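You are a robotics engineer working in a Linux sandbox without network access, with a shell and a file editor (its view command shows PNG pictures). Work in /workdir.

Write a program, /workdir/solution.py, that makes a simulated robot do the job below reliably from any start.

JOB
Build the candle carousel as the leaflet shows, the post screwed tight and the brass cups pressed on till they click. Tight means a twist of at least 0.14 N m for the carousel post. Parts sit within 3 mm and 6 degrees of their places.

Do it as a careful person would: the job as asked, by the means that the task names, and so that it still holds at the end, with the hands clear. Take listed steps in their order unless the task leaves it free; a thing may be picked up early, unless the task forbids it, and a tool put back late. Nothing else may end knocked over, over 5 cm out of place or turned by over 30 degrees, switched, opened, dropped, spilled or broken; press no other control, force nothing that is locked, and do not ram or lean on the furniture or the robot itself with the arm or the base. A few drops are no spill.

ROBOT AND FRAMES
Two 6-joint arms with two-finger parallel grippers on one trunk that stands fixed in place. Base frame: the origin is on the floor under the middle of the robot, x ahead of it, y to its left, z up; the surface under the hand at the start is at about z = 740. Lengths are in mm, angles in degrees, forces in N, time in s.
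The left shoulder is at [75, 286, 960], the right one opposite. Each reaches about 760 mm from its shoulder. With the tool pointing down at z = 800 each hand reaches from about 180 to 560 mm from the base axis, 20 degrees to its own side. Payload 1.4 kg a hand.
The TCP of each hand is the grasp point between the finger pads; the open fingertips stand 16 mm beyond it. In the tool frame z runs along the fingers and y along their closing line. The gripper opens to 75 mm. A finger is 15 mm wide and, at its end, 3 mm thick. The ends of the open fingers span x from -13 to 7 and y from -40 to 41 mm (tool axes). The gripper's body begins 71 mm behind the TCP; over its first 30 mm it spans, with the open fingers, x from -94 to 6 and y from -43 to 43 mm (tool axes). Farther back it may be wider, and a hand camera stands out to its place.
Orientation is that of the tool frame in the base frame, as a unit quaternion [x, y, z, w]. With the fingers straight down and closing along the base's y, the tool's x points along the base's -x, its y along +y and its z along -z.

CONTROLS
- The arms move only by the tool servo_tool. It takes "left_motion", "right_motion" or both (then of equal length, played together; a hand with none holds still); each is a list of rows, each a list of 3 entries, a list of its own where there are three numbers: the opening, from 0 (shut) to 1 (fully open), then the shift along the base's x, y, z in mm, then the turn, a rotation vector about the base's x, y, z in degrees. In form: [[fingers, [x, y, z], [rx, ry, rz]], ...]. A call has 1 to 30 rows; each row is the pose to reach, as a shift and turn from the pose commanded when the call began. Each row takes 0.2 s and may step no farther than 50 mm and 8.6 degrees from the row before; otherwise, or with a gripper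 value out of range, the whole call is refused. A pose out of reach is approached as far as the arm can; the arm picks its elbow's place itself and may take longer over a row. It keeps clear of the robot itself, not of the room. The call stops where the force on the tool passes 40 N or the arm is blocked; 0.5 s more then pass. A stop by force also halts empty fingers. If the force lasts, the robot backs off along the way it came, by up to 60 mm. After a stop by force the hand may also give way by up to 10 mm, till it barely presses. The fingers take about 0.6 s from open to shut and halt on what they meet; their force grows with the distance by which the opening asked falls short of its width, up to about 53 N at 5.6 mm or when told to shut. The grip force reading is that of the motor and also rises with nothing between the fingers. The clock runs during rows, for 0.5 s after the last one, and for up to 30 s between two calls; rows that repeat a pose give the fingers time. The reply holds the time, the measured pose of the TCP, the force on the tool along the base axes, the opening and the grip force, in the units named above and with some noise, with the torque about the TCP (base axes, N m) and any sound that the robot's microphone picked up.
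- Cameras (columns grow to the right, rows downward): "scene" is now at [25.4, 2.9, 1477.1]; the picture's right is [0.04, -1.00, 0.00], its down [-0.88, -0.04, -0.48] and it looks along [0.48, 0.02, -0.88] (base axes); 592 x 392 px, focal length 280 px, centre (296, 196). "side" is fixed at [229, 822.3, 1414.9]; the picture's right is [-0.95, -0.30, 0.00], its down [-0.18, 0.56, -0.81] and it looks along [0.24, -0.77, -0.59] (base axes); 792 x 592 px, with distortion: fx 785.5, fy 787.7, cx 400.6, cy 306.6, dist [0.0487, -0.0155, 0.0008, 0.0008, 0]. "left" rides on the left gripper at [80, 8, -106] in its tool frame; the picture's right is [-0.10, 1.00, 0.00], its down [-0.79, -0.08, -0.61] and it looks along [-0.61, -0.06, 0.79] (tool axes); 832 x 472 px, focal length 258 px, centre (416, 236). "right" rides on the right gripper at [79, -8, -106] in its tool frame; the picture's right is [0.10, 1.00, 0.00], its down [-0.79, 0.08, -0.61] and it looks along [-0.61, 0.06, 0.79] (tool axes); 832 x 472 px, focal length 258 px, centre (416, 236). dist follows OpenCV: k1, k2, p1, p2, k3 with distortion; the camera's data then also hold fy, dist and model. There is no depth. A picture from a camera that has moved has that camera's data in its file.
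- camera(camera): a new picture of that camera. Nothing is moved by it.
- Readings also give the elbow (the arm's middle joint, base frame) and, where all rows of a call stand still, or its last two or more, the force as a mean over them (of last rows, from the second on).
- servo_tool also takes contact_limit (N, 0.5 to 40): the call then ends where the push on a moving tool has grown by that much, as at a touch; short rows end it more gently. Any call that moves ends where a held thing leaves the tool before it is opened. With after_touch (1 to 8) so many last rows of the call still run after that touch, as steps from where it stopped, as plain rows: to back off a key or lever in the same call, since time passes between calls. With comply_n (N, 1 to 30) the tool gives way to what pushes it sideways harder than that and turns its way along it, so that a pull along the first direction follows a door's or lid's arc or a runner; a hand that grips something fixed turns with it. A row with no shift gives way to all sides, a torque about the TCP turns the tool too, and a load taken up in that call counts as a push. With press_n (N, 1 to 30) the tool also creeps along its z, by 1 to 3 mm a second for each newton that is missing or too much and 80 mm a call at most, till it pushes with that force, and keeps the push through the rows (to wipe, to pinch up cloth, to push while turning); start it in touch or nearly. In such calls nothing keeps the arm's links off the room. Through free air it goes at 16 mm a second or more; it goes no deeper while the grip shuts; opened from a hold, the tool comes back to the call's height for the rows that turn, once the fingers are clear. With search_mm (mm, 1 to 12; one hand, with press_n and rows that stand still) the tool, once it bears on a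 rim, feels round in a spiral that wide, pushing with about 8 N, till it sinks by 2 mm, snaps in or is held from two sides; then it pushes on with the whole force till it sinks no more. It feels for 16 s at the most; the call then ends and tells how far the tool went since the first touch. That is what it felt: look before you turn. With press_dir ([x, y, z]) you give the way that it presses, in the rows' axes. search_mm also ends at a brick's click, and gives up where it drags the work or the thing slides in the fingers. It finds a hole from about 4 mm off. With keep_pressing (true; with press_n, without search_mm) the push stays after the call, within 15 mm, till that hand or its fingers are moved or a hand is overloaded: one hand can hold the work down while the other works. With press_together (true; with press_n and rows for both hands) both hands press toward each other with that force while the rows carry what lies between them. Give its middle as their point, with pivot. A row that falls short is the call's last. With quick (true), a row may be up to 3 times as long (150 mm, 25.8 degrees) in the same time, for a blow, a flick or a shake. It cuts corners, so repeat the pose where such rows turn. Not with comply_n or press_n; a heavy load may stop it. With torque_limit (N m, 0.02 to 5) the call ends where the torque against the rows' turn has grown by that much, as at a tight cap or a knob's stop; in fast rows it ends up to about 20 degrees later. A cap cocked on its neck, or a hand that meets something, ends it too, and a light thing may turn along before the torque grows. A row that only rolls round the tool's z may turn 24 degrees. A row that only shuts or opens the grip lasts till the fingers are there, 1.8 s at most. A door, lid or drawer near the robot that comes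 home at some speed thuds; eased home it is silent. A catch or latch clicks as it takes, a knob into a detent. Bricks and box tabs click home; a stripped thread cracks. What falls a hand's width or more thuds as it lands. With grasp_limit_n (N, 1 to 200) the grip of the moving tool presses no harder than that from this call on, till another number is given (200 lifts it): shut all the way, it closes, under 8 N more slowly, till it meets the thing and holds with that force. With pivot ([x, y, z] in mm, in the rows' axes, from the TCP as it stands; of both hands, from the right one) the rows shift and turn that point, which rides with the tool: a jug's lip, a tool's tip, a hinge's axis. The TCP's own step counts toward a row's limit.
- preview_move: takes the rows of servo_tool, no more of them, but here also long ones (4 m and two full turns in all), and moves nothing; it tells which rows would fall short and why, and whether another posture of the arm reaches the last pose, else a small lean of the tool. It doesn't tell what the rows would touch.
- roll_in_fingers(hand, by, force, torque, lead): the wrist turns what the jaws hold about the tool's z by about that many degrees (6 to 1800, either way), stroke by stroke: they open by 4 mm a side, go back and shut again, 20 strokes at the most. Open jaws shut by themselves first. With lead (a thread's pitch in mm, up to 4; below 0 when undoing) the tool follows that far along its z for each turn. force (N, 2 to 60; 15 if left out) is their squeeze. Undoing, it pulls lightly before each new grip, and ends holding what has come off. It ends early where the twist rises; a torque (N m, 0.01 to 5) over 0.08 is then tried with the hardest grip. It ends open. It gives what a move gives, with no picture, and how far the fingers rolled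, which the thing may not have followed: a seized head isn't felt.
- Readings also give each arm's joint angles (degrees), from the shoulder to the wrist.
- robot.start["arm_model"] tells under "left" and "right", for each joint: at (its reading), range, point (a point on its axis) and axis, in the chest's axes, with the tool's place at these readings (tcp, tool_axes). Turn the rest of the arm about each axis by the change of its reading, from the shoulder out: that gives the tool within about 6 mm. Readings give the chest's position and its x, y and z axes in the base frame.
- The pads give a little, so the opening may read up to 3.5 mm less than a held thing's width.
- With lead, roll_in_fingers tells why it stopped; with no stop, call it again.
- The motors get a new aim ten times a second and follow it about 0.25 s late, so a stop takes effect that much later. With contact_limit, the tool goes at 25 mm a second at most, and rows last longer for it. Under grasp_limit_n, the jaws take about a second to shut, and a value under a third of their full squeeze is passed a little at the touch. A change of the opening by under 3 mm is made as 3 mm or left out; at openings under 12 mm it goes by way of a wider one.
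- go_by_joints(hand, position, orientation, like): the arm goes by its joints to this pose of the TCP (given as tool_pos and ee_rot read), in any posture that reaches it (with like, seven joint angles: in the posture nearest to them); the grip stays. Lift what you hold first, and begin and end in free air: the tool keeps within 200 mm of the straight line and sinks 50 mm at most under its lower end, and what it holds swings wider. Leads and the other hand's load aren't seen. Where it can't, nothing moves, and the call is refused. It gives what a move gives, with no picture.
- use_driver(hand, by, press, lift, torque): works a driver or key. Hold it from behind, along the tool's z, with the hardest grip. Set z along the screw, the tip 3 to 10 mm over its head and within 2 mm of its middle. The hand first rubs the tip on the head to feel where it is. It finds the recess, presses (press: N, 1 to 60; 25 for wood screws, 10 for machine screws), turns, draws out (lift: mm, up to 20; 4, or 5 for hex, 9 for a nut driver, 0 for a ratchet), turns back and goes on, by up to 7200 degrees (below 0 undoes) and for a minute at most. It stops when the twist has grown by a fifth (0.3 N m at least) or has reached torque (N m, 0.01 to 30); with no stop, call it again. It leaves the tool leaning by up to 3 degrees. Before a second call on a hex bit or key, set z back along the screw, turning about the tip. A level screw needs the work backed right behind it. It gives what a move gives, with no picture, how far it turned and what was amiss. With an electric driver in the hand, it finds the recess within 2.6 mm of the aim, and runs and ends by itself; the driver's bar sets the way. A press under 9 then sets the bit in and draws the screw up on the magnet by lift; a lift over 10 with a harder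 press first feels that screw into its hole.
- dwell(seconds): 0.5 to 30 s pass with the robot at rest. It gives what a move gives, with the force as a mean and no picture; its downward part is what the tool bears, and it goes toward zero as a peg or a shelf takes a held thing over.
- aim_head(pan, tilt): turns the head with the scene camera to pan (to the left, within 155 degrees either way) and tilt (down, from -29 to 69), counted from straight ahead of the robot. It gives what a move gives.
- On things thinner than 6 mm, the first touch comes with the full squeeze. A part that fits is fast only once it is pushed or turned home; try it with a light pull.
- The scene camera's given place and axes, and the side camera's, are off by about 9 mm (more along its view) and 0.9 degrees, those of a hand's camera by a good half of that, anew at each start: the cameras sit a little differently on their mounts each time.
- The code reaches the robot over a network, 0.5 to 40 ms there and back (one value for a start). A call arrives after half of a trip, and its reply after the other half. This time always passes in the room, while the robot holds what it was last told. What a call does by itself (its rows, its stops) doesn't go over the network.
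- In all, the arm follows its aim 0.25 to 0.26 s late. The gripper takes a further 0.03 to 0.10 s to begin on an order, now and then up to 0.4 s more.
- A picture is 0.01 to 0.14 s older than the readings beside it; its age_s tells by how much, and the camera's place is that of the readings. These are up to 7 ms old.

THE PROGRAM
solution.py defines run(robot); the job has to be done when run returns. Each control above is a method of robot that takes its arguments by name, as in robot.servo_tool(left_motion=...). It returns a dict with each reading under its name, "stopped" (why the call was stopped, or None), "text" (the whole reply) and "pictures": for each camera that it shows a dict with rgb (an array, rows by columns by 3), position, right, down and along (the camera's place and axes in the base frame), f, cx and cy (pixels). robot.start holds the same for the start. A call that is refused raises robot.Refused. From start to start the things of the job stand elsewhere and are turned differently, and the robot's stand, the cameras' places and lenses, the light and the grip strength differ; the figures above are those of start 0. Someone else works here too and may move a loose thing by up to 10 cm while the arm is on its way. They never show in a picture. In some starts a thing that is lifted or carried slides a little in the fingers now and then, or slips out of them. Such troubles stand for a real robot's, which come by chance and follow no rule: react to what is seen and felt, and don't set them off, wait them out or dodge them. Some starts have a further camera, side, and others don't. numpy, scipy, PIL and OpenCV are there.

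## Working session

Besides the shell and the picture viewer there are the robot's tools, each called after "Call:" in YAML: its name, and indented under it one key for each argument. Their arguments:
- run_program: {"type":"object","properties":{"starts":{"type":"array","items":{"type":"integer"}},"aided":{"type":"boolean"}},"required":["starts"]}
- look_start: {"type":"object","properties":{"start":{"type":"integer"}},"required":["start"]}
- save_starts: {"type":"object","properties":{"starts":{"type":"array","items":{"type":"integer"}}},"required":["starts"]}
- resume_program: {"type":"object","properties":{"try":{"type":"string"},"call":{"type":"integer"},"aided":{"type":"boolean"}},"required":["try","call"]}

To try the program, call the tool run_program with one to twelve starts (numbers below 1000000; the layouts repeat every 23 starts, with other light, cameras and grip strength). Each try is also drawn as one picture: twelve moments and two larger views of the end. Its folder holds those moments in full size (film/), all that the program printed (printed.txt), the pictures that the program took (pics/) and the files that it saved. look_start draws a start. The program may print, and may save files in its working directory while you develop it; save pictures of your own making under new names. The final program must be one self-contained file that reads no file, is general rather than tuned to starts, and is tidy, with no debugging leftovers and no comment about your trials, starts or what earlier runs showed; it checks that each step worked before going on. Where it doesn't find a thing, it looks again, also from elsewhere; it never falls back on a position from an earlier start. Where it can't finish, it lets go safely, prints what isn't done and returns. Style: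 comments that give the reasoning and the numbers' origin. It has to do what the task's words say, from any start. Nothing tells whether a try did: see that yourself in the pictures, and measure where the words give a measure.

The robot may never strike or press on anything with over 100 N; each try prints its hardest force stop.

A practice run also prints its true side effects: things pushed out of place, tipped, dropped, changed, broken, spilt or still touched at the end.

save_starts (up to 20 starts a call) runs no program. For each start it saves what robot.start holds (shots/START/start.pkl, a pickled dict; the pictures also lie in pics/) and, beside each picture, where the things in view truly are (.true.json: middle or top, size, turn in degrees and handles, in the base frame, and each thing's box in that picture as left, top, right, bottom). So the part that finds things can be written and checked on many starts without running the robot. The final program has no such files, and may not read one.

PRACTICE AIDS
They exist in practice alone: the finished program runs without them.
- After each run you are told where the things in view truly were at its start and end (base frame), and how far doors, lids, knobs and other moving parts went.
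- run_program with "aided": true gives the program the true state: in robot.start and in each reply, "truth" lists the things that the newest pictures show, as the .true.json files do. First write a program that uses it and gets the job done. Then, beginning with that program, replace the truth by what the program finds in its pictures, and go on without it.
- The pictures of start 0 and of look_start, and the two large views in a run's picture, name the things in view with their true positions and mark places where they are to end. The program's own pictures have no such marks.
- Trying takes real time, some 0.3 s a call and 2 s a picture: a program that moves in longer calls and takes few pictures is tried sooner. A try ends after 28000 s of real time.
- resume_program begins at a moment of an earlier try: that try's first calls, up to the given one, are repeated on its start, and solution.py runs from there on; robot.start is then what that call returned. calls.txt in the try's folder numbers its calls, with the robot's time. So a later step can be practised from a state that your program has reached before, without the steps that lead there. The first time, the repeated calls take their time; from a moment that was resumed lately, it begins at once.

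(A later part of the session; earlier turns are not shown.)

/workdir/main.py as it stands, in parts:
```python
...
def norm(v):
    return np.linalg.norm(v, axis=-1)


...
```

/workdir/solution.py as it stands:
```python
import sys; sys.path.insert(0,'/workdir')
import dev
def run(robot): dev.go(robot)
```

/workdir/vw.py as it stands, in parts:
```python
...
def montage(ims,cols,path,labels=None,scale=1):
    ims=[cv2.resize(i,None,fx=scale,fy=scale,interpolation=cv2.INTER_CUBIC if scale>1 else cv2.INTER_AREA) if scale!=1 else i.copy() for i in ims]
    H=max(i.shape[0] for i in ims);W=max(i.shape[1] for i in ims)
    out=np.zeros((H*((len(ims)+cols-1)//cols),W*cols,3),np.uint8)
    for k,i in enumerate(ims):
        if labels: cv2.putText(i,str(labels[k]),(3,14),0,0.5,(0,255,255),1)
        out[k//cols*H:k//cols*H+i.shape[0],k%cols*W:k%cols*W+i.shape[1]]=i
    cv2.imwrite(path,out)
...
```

```bash
cd /workdir && head -8 runs/053_start82/trace.txt | cut -c1-200; cp -r src src_053; cp main.py solution.py; awk 'length>100' solution.py | wc -l; python -c "import ast;ast.parse(open('solution.py').read())"; grep -n -i -E "open\(|pickle|truth|start [0-9]|trial|debug" solution.py
```

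```text
497 cup r 96 >13.1 9s w23.4
518 cup r 0 >5.9 23s w23.5
534 cup r 5 =2.4 0s w23.8 4.4,-0.8,39.5' -0.2,-0.5,13.7' [ -1.8,0.1,5.0 -1.6,-0.0,4.9 -0.9,-1.7,3.6 -0.1,-0.2,3.2' ] P5 21 -6.7,-0.8,-6.7 chk [ 0.4 -0.1  0.9] 0.93
560 candle r 5 =2.3 5s lift [-2.1  0.7 31.4] w13.0 w13.0 0.0,1.0,45.9' -1.0,0.5,45.0' 1.4,2.5,20.9' [ 1.2,0.3,10.4 1.0,-0.0,8.4 2.4,-0.4,4.0 2.7,0.4,3.9' ] 2.7,0.4,3.9 1.9,0.9,-0.7 1.9,0.9,-0.7 P1 1 1
587 candle r 4 =2.2 5s lift [-2.8  1.  31.7] w12.8 w12.8 1.4,2.5,45.1' -0.9,0.9,39.2' 0.9,1.4,24.2' [ 1.6,2.6,12.2 1.3,2.1,11.7 0.9,0.9,8.5 2.0,0.8,9.1' 1.5,1.2,7.3 1.9,1.4,5.3 1.9,1.4,5.6' ] 1.9,1.4,
621 candle r 5 =2.3 2s lift [-2.  -0.4 31.3] w13.0 w13.0 -0.3,1.8,46.8' -0.1,2.3,41.2' 0.7,-0.3,25.3' [ 1.9,1.6,11.0 1.4,2.1,10.9 1.8,1.4,10.8 2.6,1.3,10.4' -0.2,1.5,8.1 -0.4,2.3,2.8 0.9,1.0,2.6' ] 0.
651 candle r 5 =2.3 1s lift [-0.4  0.7 34.8] w12.8 w12.8 2.7,-2.1,46.3' -0.8,1.0,17.1' [ -2.1,1.1,11.6 -1.9,1.3,11.2 0.6,1.7,10.5 1.5,2.5,11.1' -1.7,2.3,7.3 -2.0,2.5,1.4 0.4,1.8,0.8' ] 0.4,1.8,0.8 0.4
681 hub r 4 =2.1 0s w55.2 -1.4,4.3,53.6' -0.8,2.6,51.8' 2.0,-1.3,25.9' [ 1.4,-0.5,17.1 0.0,-0.2,15.0 0.9,-0.2,12.3 1.0,-1.3,12.2' 0.0,-0.3,8.2 0.6,-0.2,8.2' ] 0.6,-0.2,8.2 0.2,-0.4,1.9 0.2,-0.4,1.9 P1
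0
629:    # What separates the readings from the truth: six joint offsets, each joint's sag in degrees
```

View /workdir/runs/053_start82/film.png

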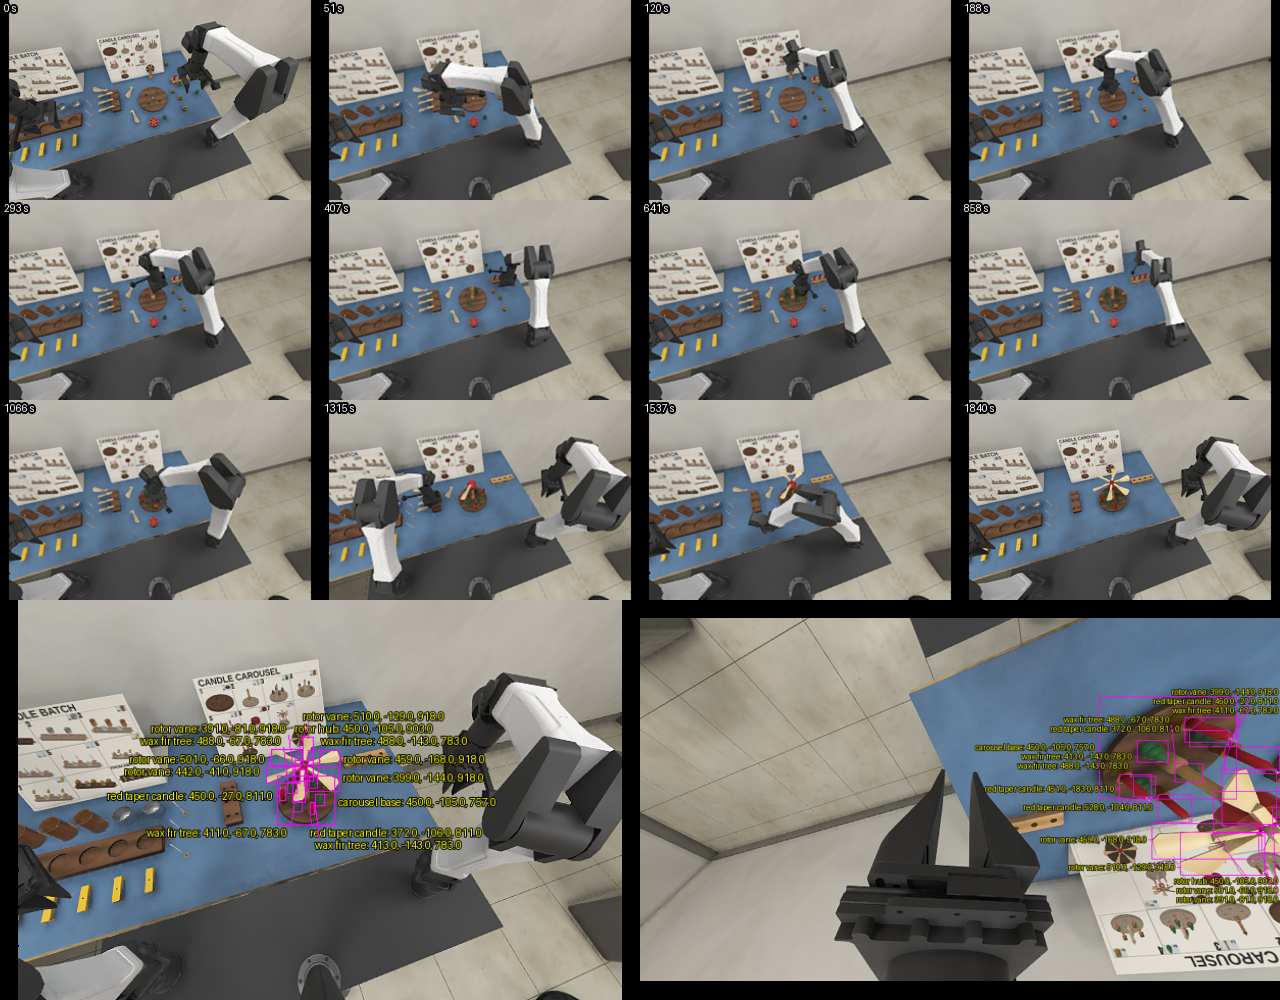

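Call:
run_program:
  starts: [86,87,88,89,90,91,92,93,94,95]

```text
start 86: the program ran to its end; ended at 1984 s after 1111 calls; force stops 0; side effects: none; picture: runs/054_start86/film.png
truly, at the start (base frame, mm): carousel base middle [500.0, 45.0, 757.0], turned -90.0 degrees; red taper candle middle [557.0, -148.0, 785.0], turned -83.0 degrees; wax fir tree middle [727.0, -244.0, 768.0], turned -174.0 degrees; red taper candle middle [562.0, -193.0, 785.0], turned -83.0 degrees; wax fir tree middle [367.0, -233.0, 768.0], turned 21.0 degrees; red taper candle middle [567.0, -238.0, 785.0], turned -83.0 degrees; wax fir tree middle [673.0, 0.0, 768.0], turned -168.0 degrees; red taper candle middle [572.0, -282.0, 785.0], turned -83.0 degrees; wax fir tree middle [433.0, -108.0, 768.0], turned -131.0 degrees; rotor hub middle [318.0, 215.0, 755.0], turned 23.0 degrees; rotor vane middle [484.0, 346.0, 764.0], turned 90.0 degrees; rotor vane middle [540.0, 346.0, 764.0], turned 90.0 degrees; rotor vane middle [687.0, 357.0, 750.0], turned -82.0 degrees; rotor vane middle [352.0, 327.0, 750.0], turned 103.0 degrees; rotor vane middle [540.0, 228.0, 764.0], turned -90.0 degrees; rotor vane middle [631.0, 191.0, 750.0], turned 174.0 degrees
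truly, at the end (base frame, mm): carousel base middle [463.0, 45.0, 757.0], turned -88.0 degrees; red taper candle middle [466.0, -33.0, 811.0], turned -135.0 degrees; wax fir tree middle [499.0, 85.0, 783.0], turned -37.0 degrees; red taper candle middle [459.0, 123.0, 811.0], turned -25.0 degrees; wax fir tree middle [426.0, 5.0, 783.0], turned -60.0 degrees; red taper candle middle [541.0, 48.0, 811.0], turned -35.0 degrees; wax fir tree middle [422.0, 82.0, 783.0], turned -11.0 degrees; red taper candle middle [385.0, 42.0, 811.0], turned -85.0 degrees; wax fir tree middle [503.0, 9.0, 783.0], turned 113.0 degrees; rotor hub middle [463.0, 45.0, 903.0], turned 30.0 degrees; rotor vane middle [518.0, 13.0, 918.0], turned -30.0 degrees; rotor vane middle [462.0, -19.0, 918.0], turned -90.0 degrees; rotor vane middle [407.0, 14.0, 918.0], turned -150.0 degrees; rotor vane middle [408.0, 78.0, 918.0], turned 150.0 degrees; rotor vane middle [519.0, 77.0, 918.0], turned 30.0 degrees; rotor vane middle [463.0, 109.0, 918.0], turned 90.0 degrees
Trouble: a tree is not where it was
Trouble: something keeps the fingers from a tree
The carousel is built.

start 87: the program ran to its end; ended at 1873 s after 1086 calls; force stops 0; side effects: none; picture: runs/054_start87/film.png
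truly, at the start (base frame, mm): carousel base middle [450.0, -5.0, 757.0], turned -90.0 degrees; red taper candle middle [500.0, -185.0, 785.0], turned -100.0 degrees; wax fir tree middle [563.0, -160.0, 768.0], turned -105.0 degrees; red taper candle middle [492.0, -230.0, 785.0], turned -100.0 degrees; wax fir tree middle [594.0, -257.0, 768.0], turned -121.0 degrees; red taper candle middle [484.0, -274.0, 785.0], turned -100.0 degrees; wax fir tree middle [294.0, -133.0, 768.0], turned -19.0 degrees; red taper candle middle [477.0, -318.0, 785.0], turned -100.0 degrees; wax fir tree middle [380.0, -202.0, 768.0], turned -103.0 degrees; rotor hub middle [266.0, 105.0, 755.0], turned 80.0 degrees; rotor vane middle [596.0, 1.0, 750.0], turned -103.0 degrees; rotor vane middle [661.0, 309.0, 750.0], turned -59.0 degrees; rotor vane middle [296.0, 285.0, 750.0], turned 179.0 degrees; rotor vane middle [403.0, 159.0, 750.0], turned -157.0 degrees; rotor vane middle [496.0, 201.0, 764.0], turned -90.0 degrees; rotor vane middle [552.0, 201.0, 764.0], turned -90.0 degrees
truly, at the end (base frame, mm): carousel base middle [449.0, -7.0, 757.0], turned -89.0 degrees; red taper candle middle [450.0, -85.0, 811.0], turned -116.0 degrees; wax fir tree middle [487.0, -44.0, 783.0], turned -105.0 degrees; red taper candle middle [371.0, -8.0, 811.0], turned -57.0 degrees; wax fir tree middle [486.0, 33.0, 783.0], turned 169.0 degrees; red taper candle middle [527.0, -5.0, 811.0], turned -62.0 degrees; wax fir tree middle [410.0, 31.0, 783.0], turned 40.0 degrees; red taper candle middle [447.0, 71.0, 811.0], turned -98.0 degrees; wax fir tree middle [411.0, -46.0, 783.0], turned 162.0 degrees; rotor hub middle [448.0, -7.0, 903.0], turned -125.0 degrees; rotor vane middle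 [476.0, -65.0, 918.0], turned -65.0 degrees; rotor vane middle [485.0, 46.0, 918.0], turned 55.0 degrees; rotor vane middle [512.0, -13.0, 918.0], turned -5.0 degrees; rotor vane middle [412.0, -60.0, 918.0], turned -125.0 degrees; rotor vane middle [385.0, -2.0, 918.0], turned 175.0 degrees; rotor vane middle [421.0, 51.0, 918.0], turned 115.0 degrees
Trouble: a tree is not where it was
The carousel is built.

start 88: the program ran to its end; ended at 1787 s after 1053 calls; force stops 0; side effects: none; picture: runs/054_start88/film.png
truly, at the start (base frame, mm): carousel base middle [280.0, 38.0, 757.0], turned 91.0 degrees; red taper candle middle [466.0, -218.0, 785.0], turned -93.0 degrees; wax fir tree middle [280.0, -293.0, 768.0], turned 1.0 degrees; red taper candle middle [463.0, -263.0, 785.0], turned -93.0 degrees; wax fir tree middle [519.0, -59.0, 768.0], turned 10.0 degrees; red taper candle middle [460.0, -308.0, 785.0], turned -93.0 degrees; wax fir tree middle [532.0, -206.0, 768.0], turned 99.0 degrees; red taper candle middle [458.0, -353.0, 785.0], turned -93.0 degrees; wax fir tree middle [530.0, -268.0, 768.0], turned -80.0 degrees; rotor hub middle [438.0, -54.0, 755.0], turned -178.0 degrees; rotor vane middle [516.0, 65.0, 750.0], turned -31.0 degrees; rotor vane middle [440.0, 335.0, 750.0], turned 31.0 degrees; rotor vane middle [692.0, 258.0, 750.0], turned 17.0 degrees; rotor vane middle [245.0, 267.0, 750.0], turned 115.0 degrees; rotor vane middle [421.0, 174.0, 764.0], turned -92.0 degrees; rotor vane middle [510.0, 158.0, 750.0], turned 0.0 degrees
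truly, at the end (base frame, mm): carousel base middle [313.0, 40.0, 757.0], turned 96.0 degrees; red taper candle middle [390.0, 48.0, 811.0], turned -100.0 degrees; wax fir tree middle [355.0, 6.0, 783.0], turned -16.0 degrees; red taper candle middle [322.0, -38.0, 811.0], turned -114.0 degrees; wax fir tree middle [346.0, 81.0, 783.0], turned 86.0 degrees; red taper candle middle [235.0, 31.0, 811.0], turned 6.0 degrees; wax fir tree middle [279.0, -2.0, 783.0], turned -143.0 degrees; red taper candle middle [304.0, 117.0, 811.0], turned 17.0 degrees; wax fir tree middle [271.0, 73.0, 783.0], turned 34.0 degrees; rotor hub middle [313.0, 39.0, 903.0], turned -147.0 degrees; rotor vane middle [310.0, 103.0, 918.0], turned 93.0 degrees; rotor vane middle [316.0, -25.0, 918.0], turned -87.0 degrees; rotor vane middle [256.0, 69.0, 918.0], turned 153.0 degrees; rotor vane middle [259.0, 5.0, 918.0], turned -147.0 degrees; rotor vane middle [370.0, 10.0, 918.0], turned -27.0 degrees; rotor vane middle [367.0, 74.0, 918.0], turned 33.0 degrees
Trouble: the left arm was stopped on its way: out of reach
The carousel is built.

start 89: the program ran to its end; ended at 1704 s after 1023 calls; force stops 0; side effects: none; picture: runs/054_start89/film.png
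truly, at the start (base frame, mm): carousel base middle [402.0, -45.0, 757.0], turned -93.0 degrees; red taper candle middle [389.0, -232.0, 785.0], turned -89.0 degrees; wax fir tree middle [543.0, -144.0, 768.0], turned -175.0 degrees; red taper candle middle [389.0, -277.0, 785.0], turned -89.0 degrees; wax fir tree middle [481.0, -335.0, 768.0], turned -92.0 degrees; red taper candle middle [390.0, -322.0, 785.0], turned -89.0 degrees; wax fir tree middle [224.0, -256.0, 768.0], turned -127.0 degrees; red taper candle middle [390.0, -367.0, 785.0], turned -89.0 degrees; wax fir tree middle [327.0, -341.0, 768.0], turned 132.0 degrees; rotor hub middle [250.0, 242.0, 755.0], turned -158.0 degrees; rotor vane middle [241.0, 52.0, 750.0], turned -99.0 degrees; rotor vane middle [468.0, 271.0, 764.0], turned 82.0 degrees; rotor vane middle [523.0, 263.0, 764.0], turned 82.0 degrees; rotor vane middle [328.0, 274.0, 750.0], turned 75.0 degrees; rotor vane middle [346.0, 99.0, 750.0], turned 156.0 degrees; rotor vane middle [506.0, 147.0, 764.0], turned -98.0 degrees
truly, at the end (base frame, mm): carousel base middle [401.0, -46.0, 757.0], turned -92.0 degrees; red taper candle middle [399.0, -124.0, 811.0], turned -69.0 degrees; wax fir tree middle [441.0, -9.0, 783.0], turned -21.0 degrees; red taper candle middle [480.0, -49.0, 811.0], turned -113.0 degrees; wax fir tree middle [364.0, -7.0, 783.0], turned -6.0 degrees; red taper candle middle [324.0, -43.0, 811.0], turned -19.0 degrees; wax fir tree middle [361.0, -82.0, 783.0], turned 101.0 degrees; red taper candle middle [404.0, 32.0, 811.0], turned 5.0 degrees; wax fir tree middle [438.0, -85.0, 783.0], turned -123.0 degrees; rotor hub middle [402.0, -46.0, 903.0], turned 141.0 degrees; rotor vane middle [461.0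, -23.0, 918.0], turned 21.0 degrees; rotor vane middle [391.0, -109.0, 918.0], turned -99.0 degrees; rotor vane middle [352.0, -5.0, 918.0], turned 141.0 degrees; rotor vane middle [412.0, 18.0, 918.0], turned 81.0 degrees; rotor vane middle [451.0, -86.0, 918.0], turned -39.0 degrees; rotor vane middle [342.0, -69.0, 918.0], turned -159.0 degrees
Trouble: a tree is not where it was
Trouble: the rack came along with a vane
The carousel is built.

start 90: the program ran to its end; ended at 1643 s after 1055 calls; force stops 0; side effects: none; picture: runs/054_start90/film.png
truly, at the start (base frame, mm): carousel base middle [500.0, 45.0, 757.0], turned -90.0 degrees; red taper candle middle [473.0, -114.0, 785.0], turned -80.0 degrees; wax fir tree middle [674.0, 28.0, 768.0], turned 152.0 degrees; red taper candle middle [481.0, -159.0, 785.0], turned -80.0 degrees; wax fir tree middle [561.0, -146.0, 768.0], turned 13.0 degrees; red taper candle middle [488.0, -203.0, 785.0], turned -80.0 degrees; wax fir tree middle [394.0, -185.0, 768.0], turned -116.0 degrees; red taper candle middle [496.0, -247.0, 785.0], turned -80.0 degrees; wax fir tree middle [309.0, -296.0, 768.0], turned -12.0 degrees; rotor hub middle [362.0, 229.0, 755.0], turned 48.0 degrees; rotor vane middle [484.0, 346.0, 764.0], turned 90.0 degrees; rotor vane middle [540.0, 346.0, 764.0], turned 90.0 degrees; rotor vane middle [660.0, 402.0, 750.0], turned 21.0 degrees; rotor vane middle [484.0, 228.0, 764.0], turned -90.0 degrees; rotor vane middle [632.0, 205.0, 750.0], turned -16.0 degrees; rotor vane middle [369.0, 341.0, 750.0], turned 105.0 degrees
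truly, at the end (base frame, mm): carousel base middle [467.0, 47.0, 757.0], turned -88.0 degrees; red taper candle middle [470.0, -31.0, 811.0], turned -113.0 degrees; wax fir tree middle [503.0, 86.0, 783.0], turned -77.0 degrees; red taper candle middle [389.0, 43.0, 811.0], turned -70.0 degrees; wax fir tree middle [507.0, 10.0, 783.0], turned 14.0 degrees; red taper candle middle [464.0, 124.0, 811.0], turned -22.0 degrees; wax fir tree middle [427.0, 83.0, 783.0], turned -27.0 degrees; red taper candle middle [545.0, 50.0, 811.0], turned -29.0 degrees; wax fir tree middle [430.0, 7.0, 783.0], turned -92.0 degrees; rotor hub middle [467.0, 46.0, 903.0], turned -48.0 degrees; rotor vane middle [487.0, 107.0, 918.0], turned 72.0 degrees; rotor vane middle [404.0, 33.0, 918.0], turned -168.0 degrees; rotor vane middle [530.0, 60.0, 918.0], turned 12.0 degrees; rotor vane middle [447.0, -14.0, 918.0], turned -108.0 degrees; rotor vane middle [509.0, -2.0, 918.0], turned -48.0 degrees; rotor vane middle [424.0, 94.0, 918.0], turned 132.0 degrees
The carousel is built.

start 91: the program ran to its end; ended at 1486 s after 874 calls; force stops 0; side effects: none; picture: runs/054_start91/film.png
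truly, at the start (base frame, mm): carousel base middle [410.0, -27.0, 757.0], turned -92.0 degrees; red taper candle middle [534.0, -192.0, 785.0], turned -89.0 degrees; wax fir tree middle [384.0, -331.0, 768.0], turned -95.0 degrees; red taper candle middle [534.0, -237.0, 785.0], turned -89.0 degrees; wax fir tree middle [613.0, -85.0, 768.0], turned 157.0 degrees; red taper candle middle [535.0, -282.0, 785.0], turned -89.0 degrees; wax fir tree middle [242.0, -99.0, 768.0], turned -25.0 degrees; red taper candle middle [535.0, -327.0, 785.0], turned -89.0 degrees; wax fir tree middle [309.0, -344.0, 768.0], turned -164.0 degrees; rotor hub middle [297.0, 159.0, 755.0], turned 159.0 degrees; rotor vane middle [433.0, 305.0, 764.0], turned 90.0 degrees; rotor vane middle [436.0, 129.0, 750.0], turned -161.0 degrees; rotor vane middle [545.0, 306.0, 764.0], turned 90.0 degrees; rotor vane middle [299.0, 343.0, 750.0], turned 82.0 degrees; rotor vane middle [691.0, 261.0, 750.0], turned -40.0 degrees; rotor vane middle [545.0, 188.0, 764.0], turned -90.0 degrees
truly, at the end (base frame, mm): carousel base middle [410.0, -28.0, 757.0], turned -92.0 degrees; red taper candle middle [412.0, 50.0, 811.0], turned -102.0 degrees; wax fir tree middle [447.0, -67.0, 783.0], turned -83.0 degrees; red taper candle middle [488.0, -30.0, 811.0], turned -108.0 degrees; wax fir tree middle [449.0, 9.0, 783.0], turned -145.0 degrees; red taper candle middle [332.0, -25.0, 811.0], turned -28.0 degrees; wax fir tree middle [370.0, -65.0, 783.0], turned -38.0 degrees; red taper candle middle [408.0, -105.0, 811.0], turned -23.0 degrees; wax fir tree middle [372.0, 12.0, 783.0], turned -68.0 degrees; rotor hub middle [410.0, -27.0, 903.0], turned 87.0 degrees; rotor vane middle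 [413.0, 37.0, 918.0], turned 87.0 degrees; rotor vane middle [353.0, -57.0, 918.0], turned -153.0 degrees; rotor vane middle [464.0, -62.0, 918.0], turned -33.0 degrees; rotor vane middle [467.0, 2.0, 918.0], turned 27.0 degrees; rotor vane middle [356.0, 7.0, 918.0], turned 147.0 degrees; rotor vane middle [407.0, -91.0, 918.0], turned -93.0 degrees
The carousel is built.

start 92: the program ran to its end; ended at 2192 s after 1186 calls; force stops 0; side effects: none; picture: runs/054_start92/film.png
truly, at the start (base frame, mm): carousel base middle [450.0, -5.0, 757.0], turned -90.0 degrees; red taper candle middle [557.0, -210.0, 785.0], turned -109.0 degrees; wax fir tree middle [638.0, -260.0, 768.0], turned -90.0 degrees; red taper candle middle [543.0, -253.0, 785.0], turned -109.0 degrees; wax fir tree middle [297.0, -108.0, 768.0], turned -113.0 degrees; red taper candle middle [528.0, -295.0, 785.0], turned -109.0 degrees; wax fir tree middle [343.0, -280.0, 768.0], turned -18.0 degrees; red taper candle middle [513.0, -338.0, 785.0], turned -109.0 degrees; wax fir tree middle [286.0, -190.0, 768.0], turned 25.0 degrees; rotor hub middle [422.0, 332.0, 755.0], turned -119.0 degrees; rotor vane middle [468.0, 157.0, 746.0], turned -61.0 degrees; rotor vane middle [612.0, 233.0, 750.0], turned 79.0 degrees; rotor vane middle [264.0, 71.0, 750.0], turned 62.0 degrees; rotor vane middle [290.0, 250.0, 750.0], turned 170.0 degrees; rotor vane middle [623.0, 94.0, 750.0], turned -125.0 degrees; rotor vane middle [577.0, 379.0, 750.0], turned 65.0 degrees
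truly, at the end (base frame, mm): carousel base middle [451.0, -4.0, 757.0], turned -90.0 degrees; red taper candle middle [451.0, -82.0, 811.0], turned -131.0 degrees; wax fir tree middle [489.0, 34.0, 783.0], turned 28.0 degrees; red taper candle middle [373.0, -5.0, 811.0], turned -78.0 degrees; wax fir tree middle [412.0, 34.0, 783.0], turned -3.0 degrees; red taper candle middle [529.0, -4.0, 811.0], turned -77.0 degrees; wax fir tree middle [489.0, -42.0, 783.0], turned -114.0 degrees; red taper candle middle [450.0, 73.0, 811.0], turned -82.0 degrees; wax fir tree middle [413.0, -43.0, 783.0], turned -79.0 degrees; rotor hub middle [451.0, -4.0, 903.0], turned 157.0 degrees; rotor vane middle [392.0, 20.0, 918.0], turned 157.0 degrees; rotor vane middle [458.0, -68.0, 918.0], turned -83.0 degrees; rotor vane middle [510.0, -29.0, 918.0], turned -23.0 degrees; rotor vane middle [443.0, 59.0, 918.0], turned 97.0 degrees; rotor vane middle [502.0, 34.0, 918.0], turned 37.0 degrees; rotor vane middle [400.0, -43.0, 918.0], turned -143.0 degrees
Trouble: a cup slipped out of the left hand
Trouble: the fingers closed to 0.0 mm on a vane
The carousel is built.

start 93: the program ran to its end; ended at 1913 s after 1122 calls; force stops 0; side effects: none; picture: runs/054_start93/film.png
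truly, at the start (base frame, mm): carousel base middle [450.0, -5.0, 757.0], turned -90.0 degrees; red taper candle middle [540.0, -201.0, 785.0], turned -89.0 degrees; wax fir tree middle [286.0, -150.0, 768.0], turned 39.0 degrees; red taper candle middle [541.0, -246.0, 785.0], turned -89.0 degrees; wax fir tree middle [409.0, -147.0, 768.0], turned 135.0 degrees; red taper candle middle [542.0, -291.0, 785.0], turned -89.0 degrees; wax fir tree middle [404.0, -200.0, 768.0], turned -164.0 degrees; red taper candle middle [542.0, -336.0, 785.0], turned -89.0 degrees; wax fir tree middle [364.0, -296.0, 768.0], turned 32.0 degrees; rotor hub middle [282.0, 90.0, 755.0], turned -90.0 degrees; rotor vane middle [592.0, 93.0, 750.0], turned 82.0 degrees; rotor vane middle [274.0, 194.0, 750.0], turned 113.0 degrees; rotor vane middle [588.0, 351.0, 750.0], turned -95.0 degrees; rotor vane middle [434.0, 178.0, 764.0], turned -90.0 degrees; rotor vane middle [490.0, 178.0, 764.0], turned -90.0 degrees; rotor vane middle [362.0, 268.0, 750.0], turned 75.0 degrees
truly, at the end (base frame, mm): carousel base middle [452.0, -6.0, 757.0], turned -88.0 degrees; red taper candle middle [454.0, -83.0, 811.0], turned -103.0 degrees; wax fir tree middle [412.0, 31.0, 783.0], turned 65.0 degrees; red taper candle middle [374.0, -8.0, 811.0], turned -70.0 degrees; wax fir tree middle [415.0, -44.0, 783.0], turned 29.0 degrees; red taper candle middle [449.0, 72.0, 811.0], turned 34.0 degrees; wax fir tree middle [492.0, -43.0, 783.0], turned 103.0 degrees; red taper candle middle [530.0, -3.0, 811.0], turned -3.0 degrees; wax fir tree middle [489.0, 34.0, 783.0], turned -179.0 degrees; rotor hub middle [452.0, -6.0, 903.0], turned 76.0 degrees; rotor vane middle [513.0, 13.0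, 918.0], turned 16.0 degrees; rotor vane middle [436.0, -68.0, 918.0], turned -104.0 degrees; rotor vane middle [498.0, -50.0, 918.0], turned -44.0 degrees; rotor vane middle [390.0, -24.0, 918.0], turned -164.0 degrees; rotor vane middle [406.0, 39.0, 918.0], turned 136.0 degrees; rotor vane middle [467.0, 57.0, 918.0], turned 76.0 degrees
Trouble: a tree is not where it was
The carousel is built.

start 94: the program ran to its end; ended at 1815 s after 1015 calls; force stops 0; side effects: none; picture: runs/054_start94/film.png
truly, at the start (base frame, mm): carousel base middle [454.0, -101.0, 757.0], turned -92.0 degrees; red taper candle middle [457.0, -302.0, 785.0], turned -85.0 degrees; wax fir tree middle [271.0, -118.0, 768.0], turned -72.0 degrees; red taper candle middle [461.0, -346.0, 785.0], turned -85.0 degrees; wax fir tree middle [375.0, -370.0, 768.0], turned 89.0 degrees; red taper candle middle [464.0, -391.0, 785.0], turned -85.0 degrees; wax fir tree middle [557.0, -341.0, 768.0], turned -178.0 degrees; red taper candle middle [468.0, -436.0, 785.0], turned -85.0 degrees; wax fir tree middle [303.0, -237.0, 768.0], turned -75.0 degrees; rotor hub middle [425.0, 55.0, 755.0], turned 94.0 degrees; rotor vane middle [617.0, 46.0, 750.0], turned 167.0 degrees; rotor vane middle [324.0, 166.0, 750.0], turned 23.0 degrees; rotor vane middle [695.0, 284.0, 750.0], turned -3.0 degrees; rotor vane middle [424.0, 241.0, 750.0], turned 167.0 degrees; rotor vane middle [278.0, 24.0, 750.0], turned 161.0 degrees; rotor vane middle [644.0, 196.0, 750.0], turned -27.0 degrees
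truly, at the end (base frame, mm): carousel base middle [454.0, -101.0, 757.0], turned -90.0 degrees; red taper candle middle [532.0, -101.0, 811.0], turned -9.0 degrees; wax fir tree middle [416.0, -139.0, 783.0], turned 155.0 degrees; red taper candle middle [376.0, -101.0, 811.0], turned -2.0 degrees; wax fir tree middle [492.0, -139.0, 783.0], turned 50.0 degrees; red taper candle middle [453.0, -179.0, 811.0], turned -29.0 degrees; wax fir tree middle [493.0, -63.0, 783.0], turned 47.0 degrees; red taper candle middle [454.0, -23.0, 811.0], turned -3.0 degrees; wax fir tree middle [416.0, -62.0, 783.0], turned -4.0 degrees; rotor hub middle [454.0, -101.0, 903.0], turned -47.0 degrees; rotor vane middle [472.0, -40.0, 918.0], turned 73.0 degrees; rotor vane middle [392.0, -116.0, 918.0], turned -167.0 degrees; rotor vane middle [410.0, -55.0, 918.0], turned 133.0 degrees; rotor vane middle [498.0, -148.0, 918.0], turned -47.0 degrees; rotor vane middle [436.0, -162.0, 918.0], turned -107.0 degrees; rotor vane middle [517.0, -86.0, 918.0], turned 13.0 degrees
The carousel is built.

start 95: the program ran to its end; ended at 1590 s after 944 calls; force stops 0; side effects: none; picture: runs/054_start95/film.png
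truly, at the start (base frame, mm): carousel base middle [384.0, -41.0, 757.0], turned -90.0 degrees; red taper candle middle [467.0, -265.0, 785.0], turned -88.0 degrees; wax fir tree middle [224.0, -106.0, 768.0], turned -147.0 degrees; red taper candle middle [469.0, -310.0, 785.0], turned -88.0 degrees; wax fir tree middle [536.0, -315.0, 768.0], turned -125.0 degrees; red taper candle middle [471.0, -355.0, 785.0], turned -88.0 degrees; wax fir tree middle [328.0, -180.0, 768.0], turned 99.0 degrees; red taper candle middle [472.0, -400.0, 785.0], turned -88.0 degrees; wax fir tree middle [368.0, -295.0, 768.0], turned 103.0 degrees; rotor hub middle [298.0, 212.0, 755.0], turned -80.0 degrees; rotor vane middle [424.0, 291.0, 750.0], turned -41.0 degrees; rotor vane middle [203.0, -41.0, 750.0], turned 158.0 degrees; rotor vane middle [546.0, 97.0, 750.0], turned 80.0 degrees; rotor vane middle [384.0, 128.0, 764.0], turned -90.0 degrees; rotor vane middle [440.0, 128.0, 764.0], turned -90.0 degrees; rotor vane middle [562.0, 265.0, 750.0], turned -157.0 degrees
truly, at the end (base frame, mm): carousel base middle [385.0, -41.0, 757.0], turned -88.0 degrees; red taper candle middle [463.0, -38.0, 811.0], turned -103.0 degrees; wax fir tree middle [348.0, -80.0, 783.0], turned 85.0 degrees; red taper candle middle [307.0, -43.0, 811.0], turned -28.0 degrees; wax fir tree middle [422.0, -2.0, 783.0], turned -112.0 degrees; red taper candle middle [388.0, -119.0, 811.0], turned -13.0 degrees; wax fir tree middle [345.0, -4.0, 783.0], turned 162.0 degrees; red taper candle middle [382.0, 37.0, 811.0], turned 16.0 degrees; wax fir tree middle [424.0, -78.0, 783.0], turned 104.0 degrees; rotor hub middle [385.0, -41.0, 903.0], turned 167.0 degrees; rotor vane middle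 [447.0, -55.0, 918.0], turned -13.0 degrees; rotor vane middle [404.0, -102.0, 918.0], turned -73.0 degrees; rotor vane middle [429.0, 6.0, 918.0], turned 47.0 degrees; rotor vane middle [323.0, -27.0, 918.0], turned 167.0 degrees; rotor vane middle [341.0, -88.0, 918.0], turned -133.0 degrees; rotor vane middle [366.0, 21.0, 918.0], turned 107.0 degrees
Trouble: a tree is not where it was
The carousel is built.
```

```bash
cd /workdir && cmp main.py solution.py && for k in 86 87 88 89 90 91 92 93 94 95; do cmp solution.py runs/054_start$k/solution.py; done; ls runs/054_start86 runs/054_start86/film; cat runs/054_start92/printed.txt; cp solution.py single_054.py; ls runs | tail -12
```

```text
runs/054_start86:
calls.txt
film
film.png
pics
printed.txt
solution.py

runs/054_start86/film:
00_0s.png
01_41s.png
02_122s.png
03_175s.png
04_289s.png
05_410s.png
06_669s.png
07_964s.png
08_1189s.png
09_1396s.png
10_1720s.png
11_1984s.png
Trouble: a cup slipped out of the left hand
Trouble: the fingers closed to 0.0 mm on a vane
The carousel is built.
052_start84
053_start82
054_start86
054_start87
054_start88
054_start89
054_start90
054_start91
054_start92
054_start93
054_start94
054_start95
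```

View /workdir/runs/054_start92/film.png

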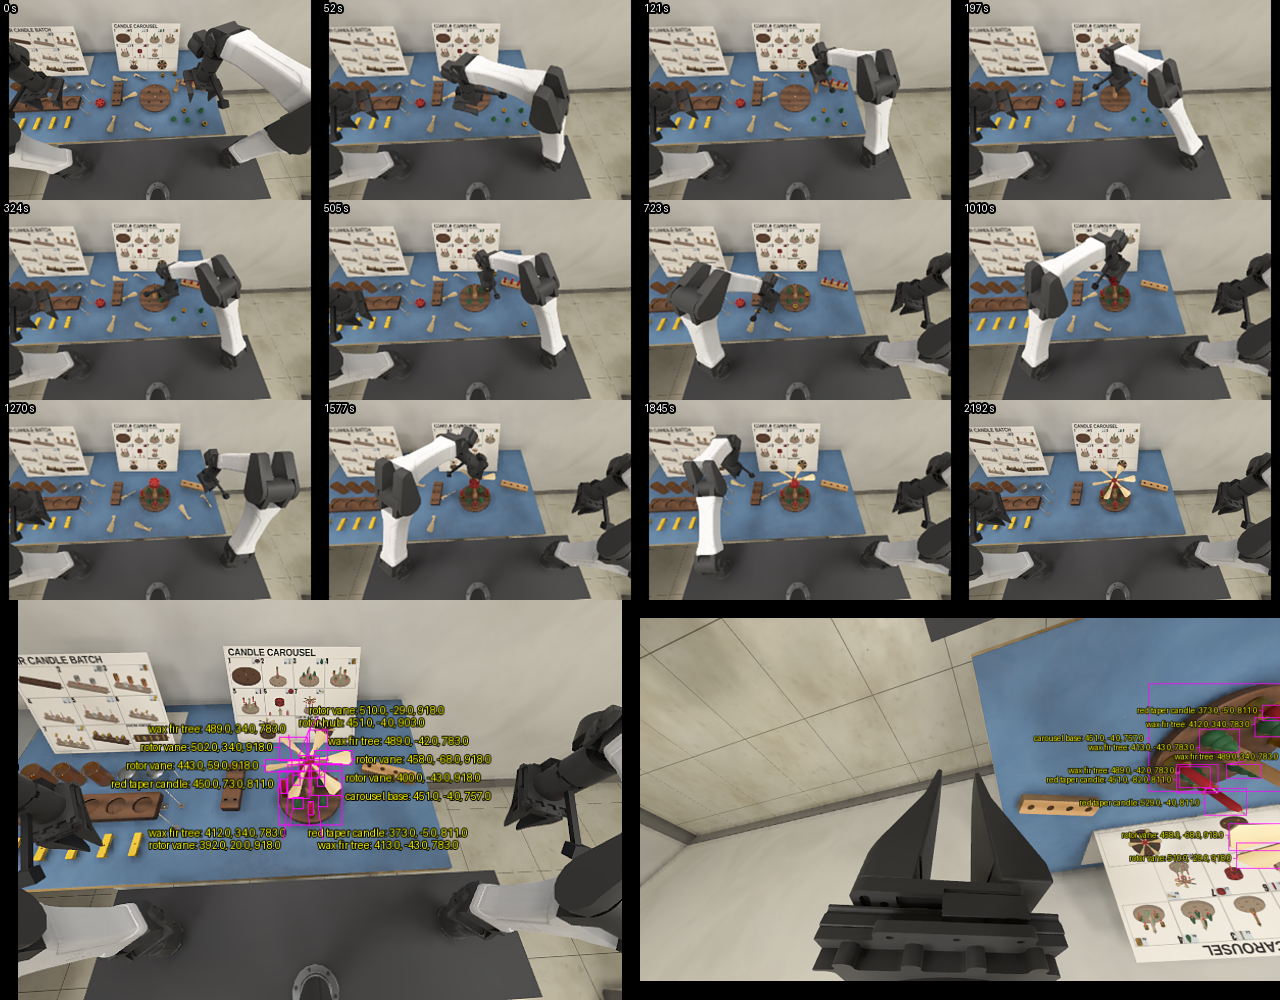

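```bash
cd /workdir && cat > q2.py <<'E'
import numpy as np,glob,cv2,vw
# start: base start, base end (x,y,yaw), candles, trees, hub (x,y,yaw), vanes (x,y,yaw); copied from the run's true end positions
T={86:((500,45),(463,45,-88),[(466,-33),(459,123),(541,48),(385,42)],[(499,85),(426,5),(422,82),(503,9)],(463,45,30),[(518,13,-30),(462,-19,-90),(407,14,-150),(408,78,150),(519,77,30),(463,109,90)]),
87:((450,-5),(449,-7,-89),[(450,-85),(371,-8),(527,-5),(447,71)],[(487,-44),(486,33),(410,31),(411,-46)],(448,-7,-125),[(476,-65,-65),(485,46,55),(512,-13,-5),(412,-60,-125),(385,-2,175),(421,51,115)]),
88:((280,38),(313,40,96),[(390,48),(322,-38),(235,31),(304,117)],[(355,6),(346,81),(279,-2),(271,73)],(313,39,-147),[(310,103,93),(316,-25,-87),(256,69,153),(259,5,-147),(370,10,-27),(367,74,33)]),
89:((402,-45),(401,-46,-92),[(399,-124),(480,-49),(324,-43),(404,32)],[(441,-9),(364,-7),(361,-82),(438,-85)],(402,-46,141),[(461,-23,21),(391,-109,-99),(352,-5,141),(412,18,81),(451,-86,-39),(342,-69,-159)]),
90:((500,45),(467,47,-88),[(470,-31),(389,43),(464,124),(545,50)],[(503,86),(507,10),(427,83),(430,7)],(467,46,-48),[(487,107,72),(404,33,-168),(530,60,12),(447,-14,-108),(509,-2,-48),(424,94,132)]),
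91:((410,-27),(410,-28,-92),[(412,50),(488,-30),(332,-25),(408,-105)],[(447,-67),(449,9),(370,-65),(372,12)],(410,-27,87),[(413,37,87),(353,-57,-153),(464,-62,-33),(467,2,27),(356,7,147),(407,-91,-93)]),
92:((450,-5),(451,-4,-90),[(451,-82),(373,-5),(529,-4),(450,73)],[(489,34),(412,34),(489,-42),(413,-43)],(451,-4,157),[(392,20,157),(458,-68,-83),(510,-29,-23),(443,59,97),(502,34,37),(400,-43,-143)]),
93:((450,-5),(452,-6,-88),[(454,-83),(374,-8),(449,72),(530,-3)],[(412,31),(415,-44),(492,-43),(489,34)],(452,-6,76),[(513,13,16),(436,-68,-104),(498,-50,-44),(390,-24,-164),(406,39,136),(467,57,76)]),
94:((454,-101),(454,-101,-90),[(532,-101),(376,-101),(453,-179),(454,-23)],[(416,-139),(492,-139),(493,-63),(416,-62)],(454,-101,-47),[(472,-40,73),(392,-116,-167),(410,-55,133),(498,-148,-47),(436,-162,-107),(517,-86,13)]),
95:((384,-41),(385,-41,-88),[(463,-38),(307,-43),(388,-119),(382,37)],[(348,-80),(422,-2),(345,-4),(424,-78)],(385,-41,167),[(447,-55,-13),(404,-102,-73),(429,6,47),(323,-27,167),(341,-88,-133),(366,21,107)])}
def ring(c,r,a0,n): a=np.radians(a0+360/n*np.arange(n)); return np.array(c[:2])+r*np.c_[np.cos(a),np.sin(a)]
def off(P,Q):
    d=np.linalg.norm(np.array(P)[:,None,:2]-Q,axis=2); assert len(set(d.argmin(1)))==len(Q); return d.min(1).max()
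for k,(b0,b,ca,tr,h,va) in T.items():
    print(k,'base moved %.0f'%np.hypot(b[0]-b0[0],b[1]-b0[1]),'candles %.1f trees %.1f hub %.1f vanes %.1f mm, %d deg'%(off(ca,ring(b,78,b[2],4)),off(tr,ring(b,54,b[2]+45,4)),np.hypot(h[0]-b[0],h[1]-b[1]),off(va,ring(h,64,h[2],6)),max(abs((v[2]-h[2]+30)%60-30) for v in va)))
ims=[cv2.imread(sorted(glob.glob(f'runs/054_start{k}/film/*.png'))[-1]) for k in T]; print(ims[0].shape)
vw.montage([cv2.resize(i[20:260,90:560],None,fx=1.1,fy=1.1) for i in ims],3,'v/a.png',[str(k) for k in T])
E
python q2.py; cat sp.py
```

```text
86 base moved 37 candles 1.3 trees 1.5 hub 0.0 vanes 1.2 mm, 0 deg
87 base moved 2 candles 0.6 trees 1.3 hub 1.0 vanes 1.0 mm, 0 deg
88 base moved 33 candles 1.0 trees 1.4 hub 1.0 vanes 0.9 mm, 0 deg
89 base moved 1 candles 1.1 trees 1.0 hub 1.0 vanes 1.0 mm, 0 deg
90 base moved 33 candles 1.3 trees 1.0 hub 1.0 vanes 0.9 mm, 0 deg
91 base moved 1 candles 1.2 trees 1.3 hub 1.0 vanes 0.9 mm, 0 deg
92 base moved 1 candles 1.4 trees 0.8 hub 0.0 vanes 1.0 mm, 0 deg
93 base moved 2 candles 1.2 trees 1.5 hub 0.0 vanes 1.5 mm, 0 deg
94 base moved 0 candles 1.0 trees 0.8 hub 0.0 vanes 0.9 mm, 0 deg
95 base moved 1 candles 0.7 trees 0.5 hub 0.0 vanes 0.8 mm, 0 deg
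(400, 640, 3)
"development only: pictures of a single-file run: python sp.py RUN START lo hi lists low shots; with n=.. shows them"
import glob,json,os,sys,numpy as np,cv2,vw
o=dict(a.split('=') for a in sys.argv[1:] if '=' in a); A=[a for a in sys.argv[1:] if '=' not in a]
num=lambda f:int(os.path.basename(f).split('_')[0])
F=sorted(glob.glob(f'runs/{int(A[0]):03d}_start{A[1]}/pics/*.json'),key=num)
if 'n' in o:
    sel=[f for f in F if str(num(f)) in o['n'].split(',')]
    vw.montage([cv2.imread(f[:-5]+'.png')[0:400,130:700] for f in sel],int(o.get('c',3)),'v/a.png',[os.path.basename(f) for f in sel],float(o.get('z',.9)))
else:
    print(' '.join('%d%s:%d,%d,%d'%(num(f),os.path.basename(f).split('_')[1][0],*p) if p[2]<1005 else '.' for f in F if int(A[2])<=num(f)<=int(A[3]) for p in [json.load(open(f))['position']]))
```

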